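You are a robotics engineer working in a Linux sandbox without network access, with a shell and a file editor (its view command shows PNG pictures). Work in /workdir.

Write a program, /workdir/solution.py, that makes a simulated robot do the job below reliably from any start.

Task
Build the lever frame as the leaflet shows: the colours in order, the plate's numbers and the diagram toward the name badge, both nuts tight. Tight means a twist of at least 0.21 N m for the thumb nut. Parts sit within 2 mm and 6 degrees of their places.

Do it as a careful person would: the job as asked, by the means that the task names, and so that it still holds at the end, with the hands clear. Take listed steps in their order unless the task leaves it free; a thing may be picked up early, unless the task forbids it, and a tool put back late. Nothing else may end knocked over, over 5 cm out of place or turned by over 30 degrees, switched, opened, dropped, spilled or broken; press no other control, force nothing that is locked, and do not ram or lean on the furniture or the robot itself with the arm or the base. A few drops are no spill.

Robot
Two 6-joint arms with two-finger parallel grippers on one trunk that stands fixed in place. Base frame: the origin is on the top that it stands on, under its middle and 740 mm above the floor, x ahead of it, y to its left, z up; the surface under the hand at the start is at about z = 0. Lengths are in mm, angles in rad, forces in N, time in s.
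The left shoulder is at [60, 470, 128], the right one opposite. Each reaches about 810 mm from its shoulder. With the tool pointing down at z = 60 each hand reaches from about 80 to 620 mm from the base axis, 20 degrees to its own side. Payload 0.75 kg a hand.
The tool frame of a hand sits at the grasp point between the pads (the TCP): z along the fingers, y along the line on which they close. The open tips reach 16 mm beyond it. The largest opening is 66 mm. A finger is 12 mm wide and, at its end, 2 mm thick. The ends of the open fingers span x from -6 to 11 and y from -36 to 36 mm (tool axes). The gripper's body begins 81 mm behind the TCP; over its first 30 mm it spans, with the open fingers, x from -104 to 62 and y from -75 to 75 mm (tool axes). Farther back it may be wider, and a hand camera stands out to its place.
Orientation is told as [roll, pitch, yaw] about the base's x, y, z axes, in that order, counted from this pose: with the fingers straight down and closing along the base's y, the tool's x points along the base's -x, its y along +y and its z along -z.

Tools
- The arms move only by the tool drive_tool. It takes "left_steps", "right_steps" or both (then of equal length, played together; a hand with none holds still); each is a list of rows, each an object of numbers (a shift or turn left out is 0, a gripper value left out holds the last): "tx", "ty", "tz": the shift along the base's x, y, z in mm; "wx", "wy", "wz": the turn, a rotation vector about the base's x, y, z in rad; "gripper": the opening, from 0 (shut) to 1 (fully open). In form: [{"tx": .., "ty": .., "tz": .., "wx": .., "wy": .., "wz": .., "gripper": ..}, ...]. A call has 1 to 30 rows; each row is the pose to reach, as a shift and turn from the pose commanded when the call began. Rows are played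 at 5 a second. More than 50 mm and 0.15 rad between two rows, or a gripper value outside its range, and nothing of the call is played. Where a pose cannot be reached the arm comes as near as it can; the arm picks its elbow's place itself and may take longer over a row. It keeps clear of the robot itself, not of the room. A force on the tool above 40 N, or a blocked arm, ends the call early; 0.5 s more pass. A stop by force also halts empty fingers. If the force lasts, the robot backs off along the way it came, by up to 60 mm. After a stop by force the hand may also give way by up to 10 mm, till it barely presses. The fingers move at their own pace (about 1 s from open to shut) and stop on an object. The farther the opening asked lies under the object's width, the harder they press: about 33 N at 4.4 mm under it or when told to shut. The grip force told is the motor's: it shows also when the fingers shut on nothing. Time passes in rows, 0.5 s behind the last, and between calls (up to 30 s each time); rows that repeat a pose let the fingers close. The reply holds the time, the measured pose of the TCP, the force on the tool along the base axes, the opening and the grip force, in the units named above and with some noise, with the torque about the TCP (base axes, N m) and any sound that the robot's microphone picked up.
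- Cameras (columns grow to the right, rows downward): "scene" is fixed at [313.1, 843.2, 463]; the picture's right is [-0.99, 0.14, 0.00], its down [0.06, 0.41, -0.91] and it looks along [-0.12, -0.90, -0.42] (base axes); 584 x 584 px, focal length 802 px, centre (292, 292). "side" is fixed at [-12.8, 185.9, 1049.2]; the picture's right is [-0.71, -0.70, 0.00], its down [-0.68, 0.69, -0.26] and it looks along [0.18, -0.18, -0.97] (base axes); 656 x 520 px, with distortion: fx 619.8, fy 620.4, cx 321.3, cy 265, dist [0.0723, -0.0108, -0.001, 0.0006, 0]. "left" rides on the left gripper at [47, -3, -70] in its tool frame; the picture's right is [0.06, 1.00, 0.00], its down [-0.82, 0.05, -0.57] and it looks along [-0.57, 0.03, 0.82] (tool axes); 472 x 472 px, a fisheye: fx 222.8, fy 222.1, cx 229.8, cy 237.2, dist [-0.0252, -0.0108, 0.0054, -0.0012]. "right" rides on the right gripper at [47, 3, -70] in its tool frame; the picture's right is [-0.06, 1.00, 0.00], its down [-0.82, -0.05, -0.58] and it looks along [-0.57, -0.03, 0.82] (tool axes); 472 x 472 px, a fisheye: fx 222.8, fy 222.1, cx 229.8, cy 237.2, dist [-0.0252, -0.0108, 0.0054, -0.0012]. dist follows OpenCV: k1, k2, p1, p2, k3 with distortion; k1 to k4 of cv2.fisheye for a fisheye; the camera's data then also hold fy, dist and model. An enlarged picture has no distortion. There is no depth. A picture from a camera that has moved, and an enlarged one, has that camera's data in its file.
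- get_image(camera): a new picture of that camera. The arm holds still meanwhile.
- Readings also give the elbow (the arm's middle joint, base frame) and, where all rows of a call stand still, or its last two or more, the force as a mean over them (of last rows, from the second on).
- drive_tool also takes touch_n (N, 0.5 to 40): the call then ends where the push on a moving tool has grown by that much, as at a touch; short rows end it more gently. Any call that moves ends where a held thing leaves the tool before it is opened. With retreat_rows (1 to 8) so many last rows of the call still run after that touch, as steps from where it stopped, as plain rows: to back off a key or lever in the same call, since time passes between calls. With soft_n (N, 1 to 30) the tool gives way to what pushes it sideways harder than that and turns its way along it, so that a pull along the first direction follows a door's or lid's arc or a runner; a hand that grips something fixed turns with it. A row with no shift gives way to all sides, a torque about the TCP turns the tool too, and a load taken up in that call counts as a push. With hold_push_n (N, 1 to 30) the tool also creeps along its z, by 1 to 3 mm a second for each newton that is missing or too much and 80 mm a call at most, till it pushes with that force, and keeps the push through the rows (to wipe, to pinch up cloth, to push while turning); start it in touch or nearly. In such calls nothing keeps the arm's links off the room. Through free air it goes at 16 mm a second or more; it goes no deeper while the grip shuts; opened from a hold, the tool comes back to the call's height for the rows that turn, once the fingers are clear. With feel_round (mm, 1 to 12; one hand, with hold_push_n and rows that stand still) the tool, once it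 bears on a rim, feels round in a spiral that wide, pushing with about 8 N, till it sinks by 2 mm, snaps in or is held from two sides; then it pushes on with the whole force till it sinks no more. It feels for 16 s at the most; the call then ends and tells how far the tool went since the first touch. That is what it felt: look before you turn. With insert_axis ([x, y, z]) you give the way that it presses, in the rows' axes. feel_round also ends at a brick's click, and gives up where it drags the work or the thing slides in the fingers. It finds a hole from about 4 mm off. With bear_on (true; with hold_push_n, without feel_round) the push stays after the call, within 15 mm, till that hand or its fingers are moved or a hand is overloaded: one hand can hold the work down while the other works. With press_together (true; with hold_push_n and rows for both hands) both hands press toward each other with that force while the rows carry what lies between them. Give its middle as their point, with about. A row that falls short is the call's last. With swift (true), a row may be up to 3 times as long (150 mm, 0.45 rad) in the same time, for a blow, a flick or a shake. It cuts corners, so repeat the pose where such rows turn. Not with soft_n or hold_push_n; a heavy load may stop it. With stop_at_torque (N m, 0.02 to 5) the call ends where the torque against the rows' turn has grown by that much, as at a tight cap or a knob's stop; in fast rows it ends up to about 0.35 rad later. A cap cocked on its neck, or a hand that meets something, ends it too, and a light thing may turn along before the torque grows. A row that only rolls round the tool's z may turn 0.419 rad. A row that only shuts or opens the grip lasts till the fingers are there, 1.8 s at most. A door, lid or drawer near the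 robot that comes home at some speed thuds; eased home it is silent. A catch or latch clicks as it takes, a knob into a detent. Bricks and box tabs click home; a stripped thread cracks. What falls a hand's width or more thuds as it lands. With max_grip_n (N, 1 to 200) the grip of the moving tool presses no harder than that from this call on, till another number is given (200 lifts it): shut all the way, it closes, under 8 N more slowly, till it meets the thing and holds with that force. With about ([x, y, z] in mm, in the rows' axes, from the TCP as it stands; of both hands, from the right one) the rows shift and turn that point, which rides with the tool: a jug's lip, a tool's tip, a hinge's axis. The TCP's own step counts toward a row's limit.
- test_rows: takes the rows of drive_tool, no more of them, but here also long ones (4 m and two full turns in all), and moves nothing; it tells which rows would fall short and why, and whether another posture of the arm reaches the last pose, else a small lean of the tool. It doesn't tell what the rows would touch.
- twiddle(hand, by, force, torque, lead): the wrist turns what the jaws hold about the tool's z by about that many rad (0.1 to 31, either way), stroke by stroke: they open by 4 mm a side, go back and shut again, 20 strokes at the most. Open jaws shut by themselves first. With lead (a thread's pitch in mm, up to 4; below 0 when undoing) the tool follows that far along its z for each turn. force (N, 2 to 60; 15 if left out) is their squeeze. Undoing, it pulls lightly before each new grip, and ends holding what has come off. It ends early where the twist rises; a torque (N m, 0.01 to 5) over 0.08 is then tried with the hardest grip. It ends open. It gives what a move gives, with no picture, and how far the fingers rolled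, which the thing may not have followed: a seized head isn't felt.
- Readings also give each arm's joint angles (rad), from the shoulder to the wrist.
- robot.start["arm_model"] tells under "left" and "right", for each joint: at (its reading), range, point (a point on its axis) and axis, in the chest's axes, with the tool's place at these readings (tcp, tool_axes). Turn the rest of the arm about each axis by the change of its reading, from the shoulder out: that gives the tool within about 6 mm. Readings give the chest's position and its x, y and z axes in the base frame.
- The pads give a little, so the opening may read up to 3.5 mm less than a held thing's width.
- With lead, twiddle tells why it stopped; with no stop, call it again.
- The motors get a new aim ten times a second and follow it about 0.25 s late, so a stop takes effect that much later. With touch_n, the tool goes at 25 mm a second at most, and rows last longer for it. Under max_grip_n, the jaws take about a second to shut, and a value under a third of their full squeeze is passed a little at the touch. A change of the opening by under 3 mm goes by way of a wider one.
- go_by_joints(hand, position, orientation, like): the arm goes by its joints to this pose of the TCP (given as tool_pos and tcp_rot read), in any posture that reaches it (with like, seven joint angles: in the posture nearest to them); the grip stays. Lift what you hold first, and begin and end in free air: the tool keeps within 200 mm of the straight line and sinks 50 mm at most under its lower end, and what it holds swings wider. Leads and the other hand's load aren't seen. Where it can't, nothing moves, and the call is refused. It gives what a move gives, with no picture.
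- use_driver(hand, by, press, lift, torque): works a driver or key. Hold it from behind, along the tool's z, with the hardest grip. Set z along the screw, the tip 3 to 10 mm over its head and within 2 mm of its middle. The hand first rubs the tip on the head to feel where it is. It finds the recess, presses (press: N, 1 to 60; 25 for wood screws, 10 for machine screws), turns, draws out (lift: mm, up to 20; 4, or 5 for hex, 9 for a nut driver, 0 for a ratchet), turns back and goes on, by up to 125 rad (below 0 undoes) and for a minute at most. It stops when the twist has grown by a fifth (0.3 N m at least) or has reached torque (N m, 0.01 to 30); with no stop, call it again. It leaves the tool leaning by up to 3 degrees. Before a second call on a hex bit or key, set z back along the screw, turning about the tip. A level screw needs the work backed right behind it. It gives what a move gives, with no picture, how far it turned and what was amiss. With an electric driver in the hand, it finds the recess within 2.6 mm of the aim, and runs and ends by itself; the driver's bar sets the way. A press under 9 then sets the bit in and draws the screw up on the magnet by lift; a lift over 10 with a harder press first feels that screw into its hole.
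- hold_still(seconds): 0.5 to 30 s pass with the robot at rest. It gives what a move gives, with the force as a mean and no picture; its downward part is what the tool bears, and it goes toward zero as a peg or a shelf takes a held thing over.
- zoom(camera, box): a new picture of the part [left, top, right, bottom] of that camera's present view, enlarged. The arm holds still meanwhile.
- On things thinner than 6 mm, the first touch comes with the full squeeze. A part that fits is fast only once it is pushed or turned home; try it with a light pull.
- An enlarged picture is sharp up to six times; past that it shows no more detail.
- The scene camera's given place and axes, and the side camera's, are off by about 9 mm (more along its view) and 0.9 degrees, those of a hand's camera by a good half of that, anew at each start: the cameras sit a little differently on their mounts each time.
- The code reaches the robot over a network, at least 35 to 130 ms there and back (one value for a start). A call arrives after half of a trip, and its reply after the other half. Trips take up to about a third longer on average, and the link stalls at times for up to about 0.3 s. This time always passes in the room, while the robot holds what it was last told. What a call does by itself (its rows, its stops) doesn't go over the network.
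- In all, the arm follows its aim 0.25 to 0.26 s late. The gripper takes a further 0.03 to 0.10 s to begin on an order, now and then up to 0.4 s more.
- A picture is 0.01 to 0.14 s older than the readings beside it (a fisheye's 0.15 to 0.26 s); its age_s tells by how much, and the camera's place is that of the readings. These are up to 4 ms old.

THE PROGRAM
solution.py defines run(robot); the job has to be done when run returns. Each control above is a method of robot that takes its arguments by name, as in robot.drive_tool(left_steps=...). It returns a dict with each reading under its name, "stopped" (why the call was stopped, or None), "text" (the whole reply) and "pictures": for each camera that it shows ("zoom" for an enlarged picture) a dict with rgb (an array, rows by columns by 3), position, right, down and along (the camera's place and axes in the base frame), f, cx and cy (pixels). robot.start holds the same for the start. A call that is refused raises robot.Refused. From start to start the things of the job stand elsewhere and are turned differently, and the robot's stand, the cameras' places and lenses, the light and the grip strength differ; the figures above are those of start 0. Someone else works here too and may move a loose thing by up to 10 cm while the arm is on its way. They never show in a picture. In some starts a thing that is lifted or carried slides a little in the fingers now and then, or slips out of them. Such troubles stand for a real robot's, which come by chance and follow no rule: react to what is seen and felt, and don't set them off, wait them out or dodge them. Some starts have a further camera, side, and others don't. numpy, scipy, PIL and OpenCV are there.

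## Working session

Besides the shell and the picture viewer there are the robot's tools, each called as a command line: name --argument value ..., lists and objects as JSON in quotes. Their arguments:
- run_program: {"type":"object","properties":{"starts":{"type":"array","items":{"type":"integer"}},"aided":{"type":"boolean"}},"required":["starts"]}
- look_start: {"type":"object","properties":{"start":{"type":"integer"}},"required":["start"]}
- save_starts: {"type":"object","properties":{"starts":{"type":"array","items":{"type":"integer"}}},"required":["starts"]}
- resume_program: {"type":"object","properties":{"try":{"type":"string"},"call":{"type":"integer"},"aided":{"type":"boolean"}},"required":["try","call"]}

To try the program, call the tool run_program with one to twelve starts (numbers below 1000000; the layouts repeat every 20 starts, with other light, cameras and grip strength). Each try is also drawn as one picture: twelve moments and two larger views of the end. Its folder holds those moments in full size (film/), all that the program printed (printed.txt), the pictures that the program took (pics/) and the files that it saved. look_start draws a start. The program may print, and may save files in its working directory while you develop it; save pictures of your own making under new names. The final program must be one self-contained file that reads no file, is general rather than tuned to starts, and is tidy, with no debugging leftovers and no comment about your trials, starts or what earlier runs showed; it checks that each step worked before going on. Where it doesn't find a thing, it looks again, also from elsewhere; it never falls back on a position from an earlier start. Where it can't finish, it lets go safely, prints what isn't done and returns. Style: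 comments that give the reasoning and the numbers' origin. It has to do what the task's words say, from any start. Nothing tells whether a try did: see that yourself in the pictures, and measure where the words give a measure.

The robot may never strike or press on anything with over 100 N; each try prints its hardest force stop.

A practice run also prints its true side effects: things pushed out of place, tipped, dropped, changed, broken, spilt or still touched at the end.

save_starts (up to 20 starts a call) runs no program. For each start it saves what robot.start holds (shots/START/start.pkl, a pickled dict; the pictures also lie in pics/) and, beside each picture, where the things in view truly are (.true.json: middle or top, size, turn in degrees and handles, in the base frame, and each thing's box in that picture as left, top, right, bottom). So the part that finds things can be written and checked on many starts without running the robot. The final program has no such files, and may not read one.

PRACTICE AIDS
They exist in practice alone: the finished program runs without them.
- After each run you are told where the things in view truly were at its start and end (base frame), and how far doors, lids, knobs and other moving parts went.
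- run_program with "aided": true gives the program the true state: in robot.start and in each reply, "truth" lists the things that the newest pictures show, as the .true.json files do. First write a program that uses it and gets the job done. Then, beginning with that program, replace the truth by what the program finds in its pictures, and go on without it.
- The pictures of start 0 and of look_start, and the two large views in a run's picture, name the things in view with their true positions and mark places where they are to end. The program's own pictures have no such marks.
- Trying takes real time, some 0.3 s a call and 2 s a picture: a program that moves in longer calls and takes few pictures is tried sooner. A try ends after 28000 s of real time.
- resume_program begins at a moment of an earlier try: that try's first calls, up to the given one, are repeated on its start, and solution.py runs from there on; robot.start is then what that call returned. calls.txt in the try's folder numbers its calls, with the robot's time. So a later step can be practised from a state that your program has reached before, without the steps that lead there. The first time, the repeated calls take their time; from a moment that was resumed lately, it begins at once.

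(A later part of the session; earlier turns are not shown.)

```bash
cd /workdir; cat src/p2_vision.py; cat src/hooks.py
```

```text
# ----------------------------------------------------------------------------------------------
# Seeing: a shape is laid over a picture and moved till its edges lie on the picture's edges
# ----------------------------------------------------------------------------------------------

DIRECTIONS = 8          # edges are sorted by their direction, in steps of 22.5 degrees
FAINTEST_EDGE = 5.0     # grey levels per pixel; the cameras' grain stays under it once smoothed


def bent(lens, angle):
    """OpenCV's fisheye model: how far from the middle, in focal lengths, a ray at this angle shows."""
    return angle * np.polyval([*lens["dist"][::-1], 1], angle ** 2)


def lens_pixels(lens, points):
    """Column and row of points given in camera axes."""
    centre = np.array([lens["cx"], lens["cy"]])
    if lens.get("model") != "fisheye":
        return points[..., :2] / np.maximum(points[..., 2:], 1e-3) * lens["f"] + centre
    out = np.hypot(points[..., :1], points[..., 1:2])
    scale = bent(lens, np.arctan2(out, points[..., 2:])) / np.maximum(out, 1e-9)
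    return points[..., :2] * scale * [lens["f"], lens["fy"]] + centre


class View:
    """One picture, the camera's pose, and the solids (the fingers) that are in its way."""

    def __init__(self, picture, camera, blockers=NOTHING):
        self.lens, self.camera, self.blockers = picture, camera, blockers
        self.image = cv2.GaussianBlur(picture["rgb"].astype(np.float32), (0, 0), 0.7)
        self.size = np.array(self.image.shape[1::-1])

    def shades(self):
        """The logarithms of each pixel's red, green and blue, as a share of the colour of the
        picture's lighter part, which is mostly table."""
        light = self.image.sum(2)
        low, high = np.percentile(light, (70, 92))
        return np.log(self.image / np.median(self.image[(light >= low) & (light <= high)], 0) + 0.06)

    def pixels(self, points):
        return lens_pixels(self.lens, apply(inverse(self.camera), points))

    def shows(self, points, pixels):
        inside = ((pixels > 4) & (pixels < self.size - 5)).all(-1)
        if self.lens.get("model") == "fisheye":
            inside &= np.linalg.norm(pixels - self.size / 2, axis=-1) < self.size[0] / 2 - 10
        return inside & ((points - self.camera[:3, 3]) @ self.camera[:3, 2] > 5)

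    def colours(self, pixels):
        where = pixels.astype(np.float32).reshape(-1, *pixels.shape[-2:])
        found = cv2.remap(self.image, where, None, cv2.INTER_CUBIC, borderMode=cv2.BORDER_REPLICATE)
        return found.reshape(*pixels.shape[:-1], 3)

    def covered(self, solids, height):
        """The pixels of a whole view that are outside the lens, or on solids that stand over height."""
        ticks = np.arange(2, self.size[0], 4)
        out = np.stack(np.meshgrid(ticks - self.lens["cx"], ticks - self.lens["cy"]), 2).reshape(-1, 2)
        radius, angles = np.linalg.norm(out, axis=1), np.linspace(0, 1.5, 50)
        angle = np.interp(radius / self.lens["f"], bent(self.lens, angles), angles)
        rays = np.c_[unit(out) * np.sin(angle)[:, None], np.cos(angle)] @ self.camera[:3, :3].T
        eye = self.camera[:3, 3]
        ends = eye + rays * (height - eye[2]) / np.minimum(rays[:, 2:], -0.3)
        covered = np.any([hidden(eye, ends, solid[None]) for solid in solids], 0)
        covered |= radius > self.size[0] / 2 - 10
        return covered.reshape(len(ticks), -1).repeat(4, 0).repeat(4, 1)

    def distances(self):
        """For each direction, how far each pixel lies from the nearest edge that runs that way."""
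        gx = cv2.Sobel(self.image, cv2.CV_32F, 1, 0)
        gy = cv2.Sobel(self.image, cv2.CV_32F, 0, 1)
        channel = (gx ** 2 + gy ** 2).argmax(2)[..., None]
        gx, gy = (np.take_along_axis(g, channel, 2)[..., 0] for g in (gx, gy))
        edges = cv2.Canny(gx.astype(np.int16), gy.astype(np.int16), 5 * FAINTEST_EDGE,
                          8 * FAINTEST_EDGE, L2gradient=True) > 0
        angle, step = np.arctan2(gy, gx), np.pi / DIRECTIONS
        masks = [edges & (np.abs(wrap(angle - i * step, np.pi)) < 0.9 * step) for i in range(DIRECTIONS)]
        return np.array([cv2.distanceTransform(np.uint8(~mask), cv2.DIST_L2, 3) for mask in masks])

    def edge_distance(self, pixels, normals):
        sort = np.round(np.arctan2(normals[:, 1], normals[:, 0]) / np.pi * DIRECTIONS).astype(int)
        at = np.clip(pixels + 0.5, 0, self.size - 1).astype(int)
        return self.distances[sort % DIRECTIONS, at[..., 1], at[..., 0]]

    def edge_offsets(self, pixels, normals, reach):
        """For each pixel, the signed way along its normal to the likeliest edge (NaN: none)."""
        way = np.arange(-reach - 1, reach + 1.01, 0.5)
        line = pixels[:, None] + way[:, None] * normals[:, None]
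        side = 1.5 * normals[:, None, ::-1] * [1, -1]
        profile = (self.colours(line - side) + self.colours(line) + self.colours(line + side)) / 3
        slope = np.linalg.norm(profile[:, 2:] - profile[:, :-2], axis=2)
        before, here, after, way = slope[:, :-2], slope[:, 1:-1], slope[:, 2:], way[2:-2]
        peak = (here >= before) & (here > after) & (here > FAINTEST_EDGE)
        worth = np.where(peak, np.sqrt(here) * np.exp(-(way / reach) ** 2), 0)
        best = np.arange(len(pixels)), worth.argmax(1)
        bend = np.minimum(before[best] - 2 * here[best] + after[best], -1e-6)
        offsets = way[best[1]] + 0.25 * (before[best] - after[best]) / bend
        return np.where(worth[best] > 0, offsets, np.nan)


class Outline:
    """The visible edge samples of a shape in one view, and how they move with the shape."""

    def __init__(self, view, shape, place, blockers, pivot=(0, 0, 0), chosen=None):
        points, tangents = shape.samples(apply(inverse(place), view.camera[:3, 3]))
        if chosen is None:
            chosen = np.flatnonzero(np.isfinite(points[:, 0]))
            world = apply(place, points[chosen])
            shown = view.shows(world, view.pixels(world))
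            solids = np.concatenate([shape.solids_at(place), blockers, view.blockers])
            chosen = chosen[shown][~hidden(view.camera[:3, 3], world[shown], solids)]
        self.chosen = chosen = chosen[np.isfinite(points[chosen, 0])]
        points, tangents = points[chosen], tangents[chosen]
        nudged = points + 0.1 * np.vstack([np.zeros(3), np.eye(3)])[:, None]
        pixels = view.pixels(apply(place, nudged))
        self.pixels = pixels[0]
        shift = np.moveaxis(pixels[1:] - pixels[0], 0, 2) / 0.1        # pixels per mm, n x 2 x 3
        self.motion = np.concatenate([shift, np.cross((points - pivot)[:, None], shift)], 2)
        along = np.einsum("nij,nj->ni", shift, tangents)
        length = np.maximum(np.linalg.norm(along, axis=1), 1e-9)
        self.normals = along[:, ::-1] * [1, -1] / length[:, None]
        # An edge seen end-on piles its samples on a few pixels; they count for that much less.
        self.weights = np.minimum(length / np.linalg.norm(shift, axis=(1, 2)) * 1.41, 1) ** 2

    def misfit(self, view, steps, cap, most=120):
        """Mean distance from the picture's edges (0 to 1) after each of these steps."""
        some = slice(None, None, len(self.pixels) // most + 1)
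        pixels = self.pixels[some] + np.einsum("nij,kj->kni", self.motion[some], steps, optimize=True)
        far = np.minimum(view.edge_distance(pixels, self.normals[some]), cap) / cap
        return far @ self.weights[some] / self.weights[some].sum()


class Fit:
    def __init__(self, place, shown=0.0, count=0.0, weakest=0.0, information=None):
        self.pose = place
        self.shown = shown              # how many samples of the outline are in sight
        self.count = count              # how many of them lie on edges of the picture
        self.support = count / max(shown, 1)
        self.score = 2 * count - shown  # hits less misses
        self.weakest = weakest          # that share, among the edges that run the worst way
        self.information = information  # inverse covariance of shift and turn, in the part's axes


def stepped(place, step, pivot):
    """place, shifted along its own axes and turned about its own point pivot."""
    return place @ pose(np.add(pivot, step[:3]), step[3:]) @ pose(np.negative(pivot))


def refine(views, shape, guess, spread, blockers, pivot, step, reaches):
    """Gauss-Newton on the edges' offsets, looking less and less far for each sample's edge."""
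    chosen = [None] * len(views)
    for k, reach in enumerate(reaches):
        place = stepped(guess, step, pivot)
        outlines = [Outline(view, shape, place, blockers, pivot, None if k % 3 == 0 else seen)
                    for view, seen in zip(views, chosen)]
        chosen = [outline.chosen for outline in outlines]
        used = [(v, o) for v, o in zip(views, outlines) if len(o.pixels)]
        if sum(o.weights.sum() for o in outlines) < 8:
            return Fit(guess), step
        offsets = np.concatenate([v.edge_offsets(o.pixels, o.normals, reach) for v, o in used])
        rates = np.vstack([np.einsum("ni,nij->nj", o.normals, o.motion) for _, o in used])
        shares = np.concatenate([o.weights for _, o in used])
        found = np.isfinite(offsets)
        offsets = np.where(found, offsets, 0)
        # Neighbouring samples err alike, so all of them together count as 40, each good to 0.4 px.
        trust = min(1, 40 / shares.sum()) / max(0.4, reach / 5) ** 2
        change = np.zeros(6)
        for _ in range(4):
            left = offsets - rates @ change
            weights = trust * shares * found / (1 + (left / (0.25 * reach)) ** 2)
            information = rates.T * weights @ rates
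            change = np.linalg.solve(information + np.diag(spread ** -2),
                                     rates.T @ (weights * offsets) - step / spread ** 2)
        step = step + change
    hits = shares * found * np.exp(-((offsets - rates @ change) / 1.2) ** 2)
    normals = np.vstack([o.normals for _, o in used])
    weakest = eigvalsh(normals.T * hits @ normals, normals.T * shares @ normals + 1e-6 * np.eye(2))[0]
    return Fit(stepped(guess, step, pivot), shares.sum(), hits.sum(), weakest, information), step


def fit(views, shape, guess, spread, blockers=NOTHING, pivot=(0, 0, 0), starts=4):
    """The shape's pose near guess. spread: how far off guess may be (mm and rad, its own axes)."""
    spread = np.array(spread, float)
    outlines = [(v, Outline(v, shape, guess, blockers, pivot)) for v in views]
    outlines = [(v, o) for v, o in outlines if o.weights.sum() >= 4]
    if not outlines:
        return Fit(guess)
    motion = np.concatenate([o.motion for _, o in outlines])
    apart = np.einsum("nij,nik->jk", motion, motion) / len(motion)    # mean square pixels a step

    def misfit(steps, cap):
        unlikely = 0.004 * ((steps / spread) ** 2).sum(1)
        return np.mean([o.misfit(v, steps, cap) for v, o in outlines], 0) + unlikely

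    # Parallel edges make for many false fits: try poses at random, and follow the best few.
    chance = np.random.default_rng(0)
    steps = np.vstack([np.zeros(6), chance.normal(size=(1500, 6)) * spread * 1.2])
    cap = np.clip(np.sqrt(np.diag(apart) @ spread ** 2) / 2, 3, 8)
    for scale in (0.35, 0.15):
        best = steps[np.argsort(misfit(steps, cap))[:30]]
        steps = np.vstack([best, np.repeat(best, 25, 0) + chance.normal(size=(750, 6)) * spread * scale])
        cap = max(3, cap * 0.7)
    steps, fits = steps[np.argsort(misfit(steps, cap))[:300]], []
    while len(steps) and len(fits) < starts:
        found, step = refine(views, shape, guess, spread, blockers, pivot, steps[0],
                             (5, 4, 3, 2.5, 2, 2))
        fits.append((found.support - 0.002 * ((step / spread) ** 2).sum(), found))
        for tried in (steps[0], step):
            steps = steps[np.einsum("kj,jl,kl->k", steps - tried, apart, steps - tried) > 2.0 ** 2]
    return max(fits, key=lambda pair: pair[0])[1]


def apart(a, b, shape, by=4):
    """Whether a shape at these two poses is more than one sighting of the same thing."""
    if shape in ROUND_SHAPES:                   # their yaw makes no difference
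        a, b = (apply(m, [(0, 0, 0), (0, 0, shape.hull[:, 2].max())]) for m in (a, b))
        return np.abs(a.mean(0) - b.mean(0)).max() > by or abs(unit(a[1] - a[0]) @ unit(b[1] - b[0])) < 0.95
    step = difference(a, b)
    return np.linalg.norm(step[:3]) > by or np.linalg.norm(step[3:]) > by / 27


@functools.cache
def aspects(shape):
    """200 directions spread all round a shape, and 64 samples of the edges that show from each."""
    k = np.arange(200) + 0.5
    z, turn = 1 - k / 100, k * np.pi * (3 - np.sqrt(5))
    directions = np.c_[np.sqrt(1 - z * z) * np.cos(turn), np.sqrt(1 - z * z) * np.sin(turn), z]
    samples = []
    for eye in shape.middle + 260 * directions:
        edges = np.array(shape.samples(eye))
        points, tangents = edges = edges[:, np.isfinite(edges[0, :, 0])]
        length = np.linalg.norm(np.cross(tangents, unit(points - eye)), axis=1)
        along = np.cumsum(length ** 2 * ~hidden(eye, points, shape.solids))
        samples.append(edges[:, np.searchsorted(along, (np.arange(64) + 0.5) / 64 * along[-1])])
    return directions, np.array(samples)


class Search:
    """Tries very many poses of a shape in a whole view, by looking each sample's misfit up in maps:
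    one for each direction of an edge, and one of how unlike the shape's own the colour is."""

    RIM = 80        # pixels added round the maps, so that no shifted sample falls off them

    def __init__(self, view, shape, blockers, unlike=None):
        self.view, self.shape = view, shape
        self.core = shape.core[np.linspace(0, len(shape.core) - 1, 24).astype(int)]
        colour = np.zeros(view.size) if unlike is None else np.clip(unlike - 0.6, 0, 1)
        maps = np.concatenate([np.minimum(view.distances / 4, 1), [colour]])
        # Where tall things are in the way, a sample counts as it would among chance edges.
        maps[:, view.covered(np.concatenate([blockers, view.blockers]), 40)] = 0.6
        rim = (self.RIM, self.RIM)
        self.maps = np.pad(np.uint8(100 * maps), ((0, 0), rim, rim), constant_values=60)

    def cells(self, pixels):
        """Where in the first map these pixels are."""
        return np.int32(pixels.clip(0, self.view.size - 1) + self.RIM + 0.5) @ self.maps.strides[:0:-1]

    def misfits(self, places, ticks=None):
        """For each pose, shifted by each of ticks along x and along y, the misfit (0 to 200)."""
        directions, samples = aspects(self.shape)
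        turns, origins = places[:, :3, :3], places[:, None, :3, 3]
        eyes = (self.view.camera[:3, 3] - origins) @ turns - self.shape.middle
        turns = turns.swapaxes(1, 2)
        edges = samples[(eyes[:, 0] @ directions.T).argmax(1)] @ turns[:, None]
        points = np.concatenate([edges[:, 0], self.core @ turns], 1) + origins
        pixels = self.view.pixels(points)
        along = self.view.pixels(points[:, :64] + edges[:, 1]) - pixels[:, :64]
        sort = np.full(points.shape[:2], DIRECTIONS)
        sort[:, :64] = np.round(np.arctan2(along[..., 0], -along[..., 1]) / np.pi * DIRECTIONS) % DIRECTIONS
        cells = sort * self.maps.strides[0] + self.cells(pixels)
        if ticks is not None:
            shifts = [np.multiply.outer(self.view.pixels(points + way) - pixels, ticks) for way in np.eye(3)[:2]]
            x, y = (self.maps.strides[:0:-1] @ np.int32(shift.clip(-self.RIM / 2, self.RIM / 2).round())
                    for shift in shifts)
            cells = (cells[..., None] + x)[..., None] + y[:, :, None]
        found = self.maps.take(cells)
        return found[:, :64].sum(1, np.uint16) / 64 + found[:, 64:].sum(1, np.uint16) / len(self.core)

    def anywhere(self, rests, yaws, middle, half):
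        """Poses in a square of the table, the likeliest first.

        rests: the shape's poses on the spot (how it lies, how high) before it is turned by one of yaws."""
        tile = 50.0                             # over this width a shape's look hardly changes
        ticks = np.arange(-tile / 2, tile / 2, 2.5)
        room = np.stack(np.meshgrid(ticks, ticks, (15, 50, 100)), -1)
        count = int(np.ceil(2 * half / tile))
        lies = np.array([standing(0, 0, 0, yaw) @ rest for rest in rests for yaw in yaws
                         if self.shape not in ROUND_SHAPES or abs(rest[2, 2]) < 0.99 or yaw < yaws[0] + 0.4])
        found = []
        for index in np.ndindex(count, count):
            spot = np.r_[middle + (np.array(index) - (count - 1) / 2) * tile, 0]
            if self.maps[-1].take(self.cells(self.view.pixels(spot + room))).min() > 30:
                continue                        # nothing of its colour shows here
            for places in np.array_split(pose(spot) @ lies, len(lies) // 20 + 1):
                misfits = self.misfits(places, ticks).reshape(len(places), -1)
                places[:, :2, 3] += ticks[np.transpose(np.divmod(misfits.argmin(1), len(ticks)))]
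                found += zip(misfits.min(1), places)
        return [place for _, place in sorted(found, key=lambda pair: pair[0])]

    def any_way(self, place):
        """The least misfit near this pose, however the shape leans, and the pose that has it."""
        chance, places, middle = np.random.default_rng(0), place[None], self.shape.middle
        spread = np.r_[4, 4, 4, np.minimum(9 / self.shape.reach, 0.3)]
        for scale in (1, 0.7, 0.5, 0.3, 0.2):
            steps = chance.normal(size=(600, 6)) * spread * scale
            nudges = np.tile(np.eye(4), (600, 1, 1))
            nudges[:, :3, :3] = Rotation.from_rotvec(steps[:, 3:]).as_matrix()
            nudges[:, :3, 3] = steps[:, :3] + middle - nudges[:, :3, :3] @ middle
            places = np.concatenate([places, np.resize(places, nudges.shape) @ nudges])
            misfits = self.misfits(places)
            places = places[np.argsort(misfits)[:12]]
        return misfits.min(), places[0]


def distinct(places, shape, most, possible=None):
    """The first few of these poses that differ from each other and are possible."""
    kept = []
    for place in places[:2000]:
        if len(kept) < most and all(apart(place, other, shape, 8) for other in kept):
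            if possible is None or possible(place):
                kept.append(place)
    return kept
# ---- development hooks ----
import pickle, base64, zlib, time, os, traceback
np.set_printoptions(precision=2, suppress=True, linewidth=170)
LOG = dict(fits=[], moves=[], looks=[], truth=[], notes=[], replies=[], pics=[])
T0, CAP = [time.time()], [4200]
class Spy:
    def __init__(s, robot, n=0):
        s.r, s.n, s.start, s.Refused, s.t, s.truth = robot, n, robot.start, robot.Refused, 0, {}
        s.see(robot.start)
    def see(s, out):
        s.t = out.get('time', s.t)
        tr = out.get('truth')
        if tr:
            LOG['truth'].append((s.n, tr))
    def __getattr__(s, name):
        if name.startswith('__'): raise AttributeError(name)
        def call(**k):
            if time.time() - T0[0] > CAP[0]: raise RuntimeError('real-time cap')
            out = getattr(s.r, name)(**k); s.n += 1; s.see(out)
            for c, p in (out.get('pictures') or {}).items(): p['call'] = s.n; p['cam'] = c; LOG['pics'].append(s.n)
            if name not in ('zoom', 'get_image'):
                LOG['replies'].append((s.n, name, {a: b for a, b in k.items() if 'steps' not in a}, {a: b for a, b in out.items() if a not in ('pictures', 'truth', 'arm_model')}))
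            return out
        return call
SPY = [None]
def shape_name(shape):
    return next((k for k, v in globals().items() if v is shape), None) or shape
def light(v):
    return ({k: x for k, x in v.lens.items() if k != 'rgb'}, v.camera, v.blockers)
_fit = fit
def fit(views, shape, guess, spread, blockers=NOTHING, pivot=(0, 0, 0), starts=4):
    f = _fit(views, shape, guess, spread, blockers, pivot, starts)
    name = shape_name(shape)
    LOG['fits'].append(dict(views=[light(v) for v in views], shape=name if isinstance(name, str) else dict(name.__dict__), guess=guess, spread=spread, blockers=blockers, pivot=pivot, starts=starts,
                            pose=f.pose, support=f.support, count=f.count, weakest=f.weakest, information=f.information, n=SPY[0].n))
    return f
_move = Arm.move
def move(self, *a, **k):
    before = self.joints
    try: return _move(self, *a, **k)
    finally: LOG['moves'].append(dict(n=SPY[0].n, side=self.side, before=before, goal=self.goal, joints=self.joints, aim=self.solve(self.aim, self.joints), heading=self.heading, sag=self.sag, k=k,
                                      off=difference(self.pose, self.forward(self.goal + self.offsets)[0]), tool=self.pose))
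Arm.move = move
_look = Arm.look
def look(self, points=None):
    v = _look(self, points)
    LOG['looks'].append(dict(n=SPY[0].n, side=self.side, view=light(v), joints=self.joints, gap=self.gap, tool=self.pose, mount=self.mount, offsets=self.offsets))
    return v
Arm.look = look
def freeze(o):
    if isinstance(o, Spy): return ('@spy',)
    if isinstance(o, Shape): return ('@shape', shape_name(o))
    if isinstance(o, dict): return {k: freeze(v) for k, v in o.items()}
    if isinstance(o, list): return [freeze(v) for v in o]
    if isinstance(o, tuple): return ('@tuple', [freeze(v) for v in o])
    if type(o).__name__ in ('Arm', 'Job', 'Part', 'Fit'): return ('@obj', type(o).__name__, id(o), freeze(o.__dict__))
    if isinstance(o, np.ndarray) and o.dtype == np.uint8: return np.zeros_like(o)
    return o
def thaw(o, seen):
    if isinstance(o, tuple) and o and isinstance(o[0], str) and o[0][:1] == '@':
        if o[0] == '@spy': return SPY[0]
        if o[0] == '@tuple': return tuple(thaw(o[1], seen))
        if o[0] == '@shape': return globals()[o[1]]
        if o[2] not in seen:
            seen[o[2]] = x = object.__new__(globals()[o[1]]); x.__dict__.update(thaw(o[3], seen))
        return seen[o[2]]
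    if isinstance(o, dict): return {k: thaw(v, seen) for k, v in o.items()}
    if isinstance(o, list): return [thaw(v, seen) for v in o]
    return o
def checkpoint(job, name):
    SPY[0].hold_still(seconds=0.5)
    pickle.dump((SPY[0].n, freeze(job)), open(f'ck_{name}.pkl', 'wb')); say('checkpoint', name)
def restore():
    loaded = [pickle.loads(zlib.decompress(base64.b64decode(c))) for c in CKPTS]
    SPY[0].n, job = min([(n, thaw(state, {})) for n, state in loaded], key=lambda x: sum(np.linalg.norm(a.read[:3, 3] - SPY[0].start[a.side + '_tool_pos']) for a in x[1].arms))
    JOB.append(job)
    for p in job.levers + job.pillars + job.nuts + [job.base, job.plate, job.diagram]: p.__dict__.setdefault('fell', False); p.__dict__.setdefault('width', 0); p.__dict__.setdefault('origin', np.eye(4)); p.__dict__.setdefault('fitted', p.carrier is job.base)
    job.spoiled = []
    job.parts = job.levers + job.pillars + job.nuts + [job.plate, job.diagram]
    for a in job.arms: a.__dict__.setdefault('bias', np.zeros(3)); a.force = 0
    return job
def say(*a):
    with open('say.txt', 'a') as f: print(f'[{SPY[0].n} {SPY[0].t:.0f}s]', ' '.join(str(x) for x in a).replace('np.float64', '').replace('  ', ' ').replace('  ', ' '), file=f)
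def xyzw(m): return np.r_[m[:3, 3], np.degrees(turn_of(m))]
JOB = []
_init = Bench.__init__
def init(self, robot): JOB.append(self); _init(self, robot)
Bench.__init__ = init
_run = globals().get('run')
def run(robot):
    SPY[0] = Spy(robot); t = T0[0] = time.time()
    try: experiment(SPY[0])
    except Exception:
        traceback.print_exc(limit=-3, file=__import__('sys').stdout)
        if JOB: pickle.dump((SPY[0].n, freeze(JOB[-1])), open('ck_fail.pkl', 'wb'))
    finally:
        pickle.dump(LOG, open('log.pkl', 'wb')); print('calls', SPY[0].n, 'time', SPY[0].t, 'real', round(time.time() - t))

def truth_now(word):
    seen = {}
    for n, tr in LOG['truth'][-3:]:
        for t in tr:
            if word in t['name']: seen[(t['name'], *np.round(t['centre'], -1))] = t
    return [(t['centre'], t['yaw'], t['tilt']) for t in seen.values()]
def report(job, part=None):
    if not isinstance(part, Part): return ''
    checkpoint(job, 'trouble%d' % SPY[0].n)
    return 'thought', np.round(xyzw(part.pose)), 'true', truth_now(part.name.split()[0]), 'base', truth_now('base')
def logged(method):
    def step(self, part, *a):
        say('STEP', method.__name__, part.name)
        method(self, part, *a)
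    step.__name__ = method.__name__
    return step
for _n in ('set_lever', 'set_pillar', 'set_plate', 'set_nut', 'set_diagram'): setattr(Job, _n, logged(getattr(Job, _n)))
```

```bash
cd /workdir; cat src/p3_arm.py src/p4_bench.py
```

```text
# ----------------------------------------------------------------------------------------------
# An arm: its readings are some degrees off and its joints stick, and this layer hides both
# ----------------------------------------------------------------------------------------------

JOINTS = [0, 1, 3, 4, 5, 6]     # the readings list seven joints, but the third never moves
WIDEST = 66.0                   # the gripper's largest opening
TIPS = 16.0                     # how far the fingertips reach beyond the TCP
PAD_X = 3.7                     # the middle of the fingertips, in tool axes
STRAIGHT = 0.2                  # the elbow's angle at the longest reach
FOLDED = 2.45                   # with the elbow bent further, the hand may meet its own upper arm
BLOCKED = 20.0                  # N: in free air the joints' friction reads as 17 at the most
POINTING_DOWN = np.diag([-1.0, 1.0, -1.0, 1.0])
# In tool axes: the description's figures, with the decimals that the cameras' data give.
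CAMERA_PLACES = {"left": (47.25, -2.85, -70), "right": (47.25, 2.85, -70)}
# A joint stays this far (rad) behind its aim, whichever way it goes: measured by going to and fro.
# The shoulder's lag, and its droop under the arm's weight, grow with the reach; these are for 400 mm.
FRICTION_LAG = np.array([2.5, 11.5, 5.5, 1.5, 2.0, 1.0]) / 1000
DROOP = np.array([0, -35, 0, 0, 0, 0]) / 1000
# Roughly the mm that the fingertips go for one rad of each joint.
LEVERAGE = np.array([500, 500, 350, 190, 190, 50])


class Trouble(Exception):
    """A step did not work; the message says what was seen or felt."""


class Lost(Trouble):
    """A thing was not found, though the hands looked all over the table."""


def hand_at(x, y, z, yaw=0.0):
    """Fingers down; at yaw 0 they close along y and the camera is on the robot's side."""
    return standing(x, y, z, yaw) @ POINTING_DOWN


def roll_of(tool):
    """How far the hand is turned about the vertical, whatever its lean."""
    m = tool @ POINTING_DOWN
    return np.arctan2(m[1, 0] - m[0, 1], m[0, 0] + m[1, 1])


def line(a, b, pace, turn=0.11):
    """Hand poses from a (left out) to b, pace mm and turn rad apart at the most.

    The wrist's roll has an end, so the hand never turns through the yaw of 180 degrees."""
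    rolls = roll_of(a), roll_of(b)
    a, b = (moved(m, (0, 0, 0, 0, 0, -roll)) for m, roll in zip((a, b), rolls))
    step, roll = difference(b, a), rolls[1] - rolls[0]
    angle = np.hypot(roll, np.linalg.norm(step[3:]))
    count = int(np.ceil(max(np.linalg.norm(step[:3]) / pace, angle / turn, 1)))
    return [moved(moved(a, step * t), (0, 0, 0, 0, 0, rolls[0] + roll * t))
            for t in np.arange(1, count + 1) / count]


def camera_of(picture):
    return from_axes(picture["right"], picture["down"], picture["along"], picture["position"])


class Arm:
    """All poses that go in and out are true ones, as far as offsets and mount are known."""

    def __init__(self, robot, side):
        self.robot, self.side = robot, side
        model, chest = robot.start["arm_model"][side], np.array(robot.start["chest position"])
        self.home = np.array(model["at"])[JOINTS]
        self.points = np.array(model["point"])[JOINTS] + chest
        self.axes = unit(np.array(model["axis"])[JOINTS])
        self.limits = np.array(model["range"])[JOINTS]
        self.home_tool = from_axes(*model["tool_axes"], model["tcp"] + chest)
        self.offsets = np.zeros(6)      # true joint angles less read ones
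        self.joints = self.home         # as read
        self.bias = np.zeros(3)
        reply = robot.hold_still(seconds=0.5)
        self.note(reply)
        self.lens = robot.get_image(camera=side)["pictures"][side]
        self.mount = self.told_mount = inverse(self.read) @ camera_of(self.lens)    # in tool axes
        # The hand's position is read with a steady error of a mm or so, but the camera's is not.
        self.bias = self.read[:3, :3] @ (CAMERA_PLACES[side] - self.told_mount[:3, 3])
        self.told_mount[:3, 3] = CAMERA_PLACES[side]
        self.note(reply)
        # The pose last commanded: the hand starts out told to point straight down, and sags from it.
        self.aim = hand_at(*self.read[:3, 3])
        if np.linalg.norm(difference(self.aim, self.read)) > 0.05:
            self.aim = self.read
        self.heading = np.zeros(6)      # the way each joint went last
        self.sag, self.drag = np.zeros(6), np.zeros(6)      # what is learned beyond droop and lag
        self.sag = self.solve(self.aim, self.joints) - self.joints - self.lead(self.joints)
        self.usual_sag = self.sag
        self.goal = self.joints         # where the last move was to end

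    def forward(self, joints):
        """The tool's pose at these joint angles, and how it changes with each of them."""
        m, axes, points = np.eye(4), [], []
        for axis, point, angle in zip(self.axes, self.points, joints - self.home):
            axes.append(m[:3, :3] @ axis)
            points.append(apply(m, point))
            m = m @ pose(point, axis * angle) @ pose(-point)
        m = m @ self.home_tool
        return m, np.vstack([np.cross(axes, m[:3, 3] - points).T, np.transpose(axes)])

    def solve(self, target, joints):
        for _ in range(40):
            m, rates = self.forward(joints)
            step = np.linalg.lstsq(rates, difference(target, m), rcond=None)[0]
            size = np.abs(step).max()
            joints = joints + step * min(1, 0.3 / max(size, 1e-9))
            if size < 1e-4:
                return joints
        raise Trouble(f"the {self.side} arm cannot reach {np.round(target[:3, 3])}")

    def posture(self, target, margin):
        """The joint angles for this pose in the usual posture, if they keep margin from their ends.

        A straight elbow or wrist cannot move the hand every way, so that counts as an end."""
        joints = self.home
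        try:
            for step in line(self.home_tool, target, 400, 0.8):
                joints = self.solve(step, joints)
        except Trouble:
            return None
        joints = joints - self.offsets
        spare = np.r_[joints - self.limits[:, 0], self.limits[:, 1] - joints,
                      (joints[2] - STRAIGHT) / 3.5, (joints[4] - 0.15) / 3]
        return joints if spare.min() > margin and abs(joints[3]) < 1.7 - margin else None

    def reaches(self, target):
        """Whether the hand gets there, with room for small corrections. Near a roll of half a turn,
        one of those would send it round the other way."""
        joints = self.posture(target, 0.1)
        if joints is None or abs(roll_of(target)) > 2.8:
            return False
        if joints[2] < FOLDED:
            return True
        aim = self.forward(joints + self.lead(joints))[0]
        rows = [self.row(raised(aim, z)) for z in (100, -10)]          # 10 mm lower, to be sure
        return "short" not in self.robot.test_rows(**{self.side + "_steps": rows})["text"]

    def row(self, aim):
        return dict(zip(("tx", "ty", "tz", "wx", "wy", "wz"), difference(aim, self.aim).tolist()))

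    def follow(self, read, joints):
        """The pose is told more finely than the joint angles, so it corrects them where it can."""
        self.read, self.joints = read, joints
        with contextlib.suppress(Trouble):
            self.joints = self.solve(read, joints)

    def note(self, reply):
        roll, pitch, yaw = reply[self.side + "_tcp_rot"]
        read = (standing(*(reply[self.side + "_tool_pos"] - self.bias), yaw)
                @ pose(turn=(0, pitch, 0)) @ pose(turn=(roll, 0, 0)) @ POINTING_DOWN)
        self.follow(read, np.array(reply[self.side + "_joint angles"])[JOINTS])
        self.gap = reply[self.side + "_finger_gap"]
        self.force = np.linalg.norm(reply[self.side + "_ft_force"])
        self.torque = reply[self.side + "_ft_torque"][2]       # about the vertical

    @property
    def pose(self):
        return self.forward(self.joints + self.offsets)[0]

    def lead(self, joints):
        """How far each joint's aim must lie from these angles for it to come to rest on them."""
        reach = np.linalg.norm((apply(self.forward(joints)[0], (0, 0, -110)) - self.points[1])[:2]) / 400
        lag = FRICTION_LAG * [1, reach, 1, 1, 1, 1] + self.drag
        return self.sag + DROOP * reach + lag * self.heading

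    def play(self, aims, grip=None, squeeze=200):
        """Sets the fingers' opening, then sends the aims; a step too long for one row takes several."""
        path = [self.aim]
        for aim in aims:
            path += line(path[-1], aim, 48, 0.14)
        path = path[grip is None:]              # a first row that stands still waits for the fingers
        while path:
            some, path, options = path[:30], path[30:], {}
            rows = [self.row(aim) for aim in some]
            if grip is not None:
                rows[0]["gripper"], options["max_grip_n"] = min(grip / WIDEST, 1.0), squeeze
            reply = self.robot.drive_tool(**{self.side + "_steps": rows}, **options)
            gap = self.gap if grip is None else 0
            self.note(reply)
            self.aim, grip = some[-1], None
            behind = difference(self.aim, self.read)
            if reply["stopped"] or np.linalg.norm(behind[:3]) > 45 or np.linalg.norm(behind[3:]) > 0.25:
                self.lose_aim()
                raise Trouble(f"the {self.side} arm: {reply['stopped'] or 'it fell short'}")
            if self.gap < gap - 3:
                raise Trouble(f"the {self.side} hand's load has turned or slipped")

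    def lose_aim(self):
        """After the robot has moved by itself its aim is not known; it lies near the reading."""
        self.aim, self.goal = self.read, self.joints
        self.heading = np.zeros(6)
        self.sag = self.usual_sag = self.sag - self.lead(self.joints)

    def move(self, *targets, pace=35, grip=None, touching=False, rest=1):
        """Straight lines through the targets, at pace mm a row.

        Each joint's aim leads by its friction lag. What lag is left at the end is learned, unless
        the hand is touching something: then it is the push (about 1 N a mm)."""
        joints, aims = (self.goal if touching else self.joints), []
        here = self.forward(joints + self.offsets)[0]
        for target in targets:
            steps = line(here, target, pace)
            for step in steps:
                before = joints
                joints = self.solve(step, joints + self.offsets) - self.offsets
                going = np.abs(joints - before) * LEVERAGE * len(steps) > 0.25
                self.heading = np.where(going, np.sign(joints - before), self.heading)
                aims.append(self.forward(joints + self.lead(joints))[0])
            if pace > 15 and target is not targets[-1]:
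                aims.append(aims[-1])           # at speed the arm would cut the corner
            here = target
        self.goal = joints
        self.play(aims + aims[-1:] * rest, grip)
        if touching:
            return
        missed = self.goal - self.joints        # part of it is chance, so only part is made up for
        if pace > 10:
            self.sag, self.drag = self.sag + 0.5 * missed, 0.5 * self.drag
        else:
            self.sag = self.sag + 0.4 * missed
            self.drag = np.clip(self.drag + 0.4 * missed * self.heading, -FRICTION_LAG, FRICTION_LAG)
        # No joint sags by 1 degree more than usual: that much is an error in the aim as noted here.
        excess = self.sag - np.clip(self.sag, self.usual_sag - 0.017, self.usual_sag + 0.017)
        if excess.any():
            self.sag = self.sag - excess
            self.aim = self.forward(self.solve(self.aim, self.joints) - excess)[0]

    def settle(self, target, within=0.7, point=(0, 0, TIPS), height=1.5, turn=0.015, tries=8):
        """Corrects till this point of the tool is where target puts it: sideways, and in height."""
        for _ in range(tries):
            tool, rates = self.forward(self.joints + self.offsets)
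            off = apply(target, point) - apply(tool, point)
            if self.force > BLOCKED:
                return
            if np.abs(difference(target, tool)[3:]).max() > turn:
                self.move(target, pace=10)
            elif np.linalg.norm(off[:2]) > within or abs(off[2]) > height:
                # The wrist joints only move in jumps, so the big joints take up the rest; and the
                # shoulder, which jumps too, is left alone if the others keep the height well enough.
                rates = rates[:3, :3] + np.cross(rates[3:, :3].T, tool[:3, :3] @ point).T
                change = np.zeros(6)
                change[[0, 2]] = np.linalg.lstsq(rates[:2, [0, 2]], off[:2], rcond=None)[0]
                if abs(off[2] - rates[2] @ change[:3]) > 0.8 * height:
                    change[:3] = np.linalg.solve(rates, off)
                self.move(self.forward(self.joints + self.offsets + change)[0], pace=10)
            else:
                return

    def twist(self, target, grip=None, squeeze=200):
        """Turns the hand on the spot, with no lead for friction: gripping again and again shakes
        the joints loose, and they would creep by all of the lead."""
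        self.heading, aims = np.zeros(6), []
        for step in line(self.forward(self.goal + self.offsets)[0], target, 5, 0.135):
            self.goal = self.solve(step, self.goal + self.offsets) - self.offsets
            aims.append(self.forward(self.goal + self.lead(self.goal))[0])
        self.play(aims, grip, squeeze)

    def grip(self, opening):
        """Opens or shuts the fingers where they are."""
        self.play([self.aim], opening)

    def look(self, points=None):
        """A view from the hand's camera: the whole picture, or enlarged to hold these points."""
        if points is None:
            picture = self.robot.get_image(camera=self.side)["pictures"][self.side]
        else:
            pixels = lens_pixels(self.lens, apply(inverse(self.pose @ self.mount), points))
            size = self.lens["rgb"].shape[0]
            low = np.clip(pixels.min(0) - 4, 0, size - 40)
            high = np.clip(pixels.max(0) + 4, low + 40, size)
            box = [int(edge) for edge in (*low, *high)]
            picture = self.robot.zoom(camera=self.side, box=box)["pictures"]["zoom"]
        # The arm may creep after a move; the camera's data say where it has got to.
        self.follow(camera_of(picture) @ inverse(self.told_mount), self.joints)
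        tool = self.pose
        return View(picture, tool @ self.mount, fingers_shape(self.gap).solids_at(tool))


def corners(place, x, y, z):
    return apply(place, [(a, b, c) for a in x for b in y for c in z])


def calibrate(arms, fingers, sightings):
    """Finds each arm's joint offsets and camera mount, and the base's pose, from what they saw.

    fingers: for each arm, its fingers' fit in camera axes. sightings: (arm, its joints, the base's
    fit in camera axes). Returns the base's pose and each sighting's misfit, in sigmas."""
    # What to expect of the offsets (rad) and of the mount (mm, rad), from the robot's description.
    spread = np.tile([0.03, 0.01, 0.01, 0.05, 0.05, 0.05, 5, 5, 7, 0.007, 0.007, 0.007], len(arms))
    arm, joints, seen = sightings[0]
    first = arm.forward(joints + arm.offsets)[0] @ arm.mount @ seen.pose

    def take(x):
        for arm, own in zip(arms, (x[3:] * spread).reshape(-1, 12)):
            arm.offsets, arm.mount = own[:6], moved(arm.told_mount, own[6:])
        return standing(first[0, 3] + x[0], first[1, 3] + x[1], 0, yaw_of(first) + x[2] / 100)

    def misfit(seen, expected):
        # Beyond the picture's own error, the arm bends and the model errs by 0.3 mm and 0.1 degree.
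        doubt = np.linalg.inv(seen.information + 1e-3 * np.eye(6)) + np.diag([0.3] * 3 + [0.0017] * 3) ** 2
        error = difference(inverse(seen.pose) @ expected, np.eye(4))
        return np.linalg.solve(np.linalg.cholesky(doubt), error)

    def misfits(x):
        base = take(x)
        of_base = [misfit(seen, inverse(arm.forward(joints + arm.offsets)[0] @ arm.mount) @ base)
                   for arm, joints, seen in sightings]
        of_fingers = [misfit(seen, inverse(arm.mount)) for arm, seen in zip(arms, fingers)]
        return np.concatenate(of_base + of_fingers + [x[3:]])

    best = least_squares(misfits, np.zeros(3 + len(spread)), x_scale="jac", ftol=1e-4)
    return take(best.x), np.linalg.norm(best.fun[:6 * len(sightings)].reshape(-1, 6), axis=1)

# ----------------------------------------------------------------------------------------------
# The bench: where the things are, and the ways between them
# ----------------------------------------------------------------------------------------------

QUARTER = np.pi / 2


class Part:
    def __init__(self, name, shape, place):
        self.name, self.shape = name, shape
        self.carrier, self.local = None, place  # the hand or base it goes with, and its pose there
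        self.fell = False                       # if so, it may lie any way round
        self.width = 0.0                        # the fingers' gap when they took it
        self.origin = place                     # where they took it from
        self.fitted = False                     # its step is done

    @property
    def pose(self):
        return self.carrier.pose @ self.local if self.carrier else self.local

    @pose.setter
    def pose(self, place):
        self.local = inverse(self.carrier.pose) @ place if self.carrier else place

    def goes_with(self, carrier):
        place, self.carrier = self.pose, carrier
        self.pose = place


def heights(shape, place):
    return apply(place, shape.hull)[:, 2]


def headroom(tool):
    """How far the hand's body is over the table. Beyond the bare strip in front of the robot, only
    the fingers may go down among the boards' pegs and rims, which are 14 mm high."""
    hull = hand_shape(WIDEST).hull
    body = apply(tool, hull[hull[:, 2] < -40])
    return (body[:, 2] - 14 * (body[:, 0] > 160)).min()


class Bench:
    def __init__(self, robot):
        self.robot = robot
        self.arms = self.left, self.right = Arm(robot, "left"), Arm(robot, "right")
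        self.known = []                         # the parts that have been seen, and not missed since
        self.spoiled = []                       # low grasps that failed, as on a board's edge

    def other(self, arm):
        return self.right if arm is self.left else self.left

    def load(self, arm):
        return next((part for part in self.known if part.carrier is arm), None)

    def blockers(self, but=None):
        solids = [part.shape.solids_at(part.pose) for part in self.known if part is not but]
        return np.concatenate([NOTHING] + solids)

    def clearances(self, arm, tool, gap, but=(), swings=(0,)):
        """How far the hand at this pose, and what it holds, stay from each thing but these.

        swings: the angles by which the load is taken to swing about the line between the pads."""
        bodies, load = [(hand_shape(round(gap)), tool)], self.load(arm)
        for swing in swings if load else ():
            swung = stepped(tool, np.array([0, 0, 0, 0, swing, 0]), (PAD_X, 0, TIPS - 3))
            bodies.append((load.shape, swung @ load.local))
        others = [(part.shape, part.pose) for part in self.known if part not in (load, *but)]
        others += [(LEAFLET, np.eye(4)), (TRUNK, np.eye(4))]
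        others += [(hand_shape(WIDEST), hand.read) for hand in self.arms if hand not in (arm, *but)]
        gaps = [clearance(*body, *other) for body in bodies for other in others]
        return np.array(gaps + [headroom(tool)] + [heights(*body).min() for body in bodies[1:]])

    def room(self, arm, tool, gap, but=()):
        return self.clearances(arm, tool, gap, but).min()

    def in_the_clear(self, arm, tool, gap):
        """This pose, raised if need be till the hand and its load are out from among the levers."""
        above = (raised(tool, height) for height in range(0, 150, 10))
        return next((place for place in above if self.room(arm, place, gap) > 7), tool)

    def way(self, arm, target, gap, margin, swings=(0,)):
        """The corners of the shortest way there that keeps margin off all things, if there is one."""
        start = arm.pose
        clearances = functools.partial(self.clearances, arm, gap=gap, swings=swings)
        ends = [(end[:3, 3], clearances(end)) for end in (start, target)]

        @functools.cache
        def passes(i, j):
            poses, k = line(spots[i], spots[j], 5, 0.04), 0
            while k < len(poses):
                # Near its ends the way cannot be freer than they are.
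                need = np.min([room - 3 + 0.1 * np.linalg.norm(poses[k][:3, 3] - end)
                               for end, room in ends], 0).clip(max=margin)
                spare = (clearances(poses[k]) - need).min()
                if spare < 0:
                    return False
                k += 1 + int(spare / 10)
            return all(arm.posture(place, 0.04) is not None for place in poses[5:-1:6])

        # Ways lead over things, or along the free strip between the work and the robot.
        aside = 130 if arm is self.left else -130
        spots = [start, target]
        upright = [hand_at(*end[:3, 3], roll_of(end)) for end in spots if end[2, 2] > -0.94]
        for end in spots + upright:
            rises = [0] + [z - end[2, 3] for z in range(80, 290, 34) if z > end[2, 3] + 10]
            ahead = 45 if end[0, 3] < 175 else max(-80, 150 - end[0, 3])
            shifts = itertools.product((0, ahead), (0, aside), rises)
            spots += [pose(shift) @ end for shift in shifts if any(shift)]
        places = np.array([spot[:3, 3] for spot in spots])
        costs = np.linalg.norm(places[:, None] - places, axis=2) + 60      # corners take time too
        reaches = functools.cache(lambda i: i < 2 or arm.reaches(spots[i]))
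        while True:
            before = dijkstra(costs, indices=0, return_predecessors=True)[1]
            if before[1] < 0:
                return None
            way = [1]
            while way[0]:
                way.insert(0, before[way[0]])
            for i, j in zip(way, way[1:]):
                if not reaches(j):
                    costs[:, j] = np.inf
                    break
                if not passes(i, j):
                    costs[i, j] = np.inf
                    break
            else:
                return [spots[i] for i in way[1:]]

    def travel(self, arm, target, grip=None):
        """At full pace the hand strays up to 10 mm from its line; in a narrow gap it goes slowly.

        The long plate gets room to swing in the fingers as well, where that can be had."""
        load, choices = self.load(arm), [(35, 15), (12, 6), (8, 1)]
        if load and load.shape is PLATE:
            choices.insert(0, (35, 15, (-0.22, 0, 0.22)))
        for pace, *margins in choices:
            way = self.way(arm, target, max(arm.gap, grip or 0), *margins)
            if way:
                say('   way', margins[0] + len(margins) - 1, len(way))
                return arm.move(*way, pace=pace, grip=grip, rest=2)
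        raise Trouble(f"the {arm.side} hand finds no free way")

    def park(self, arm):
        """High over the board on its own side, the hand is out of the other one's way."""
        place = hand_at(290, 310 if arm is self.left else -310, 225)
        if np.linalg.norm(difference(place, arm.pose)[:3]) > 40:
            self.travel(arm, place)

    def back_off(self, arm):
        """Straight up is the way out of every socket and stud, and over whatever has fallen."""
        here = arm.pose
        upright = hand_at(*here[:3, 3], np.clip(roll_of(here), -2, 2))
        for tool, rise in itertools.product((here, upright), np.arange(205 - here[2, 3], 10, -20)):
            if arm.reaches(raised(tool, rise)):
                return arm.move(raised(tool, rise), pace=10)
```

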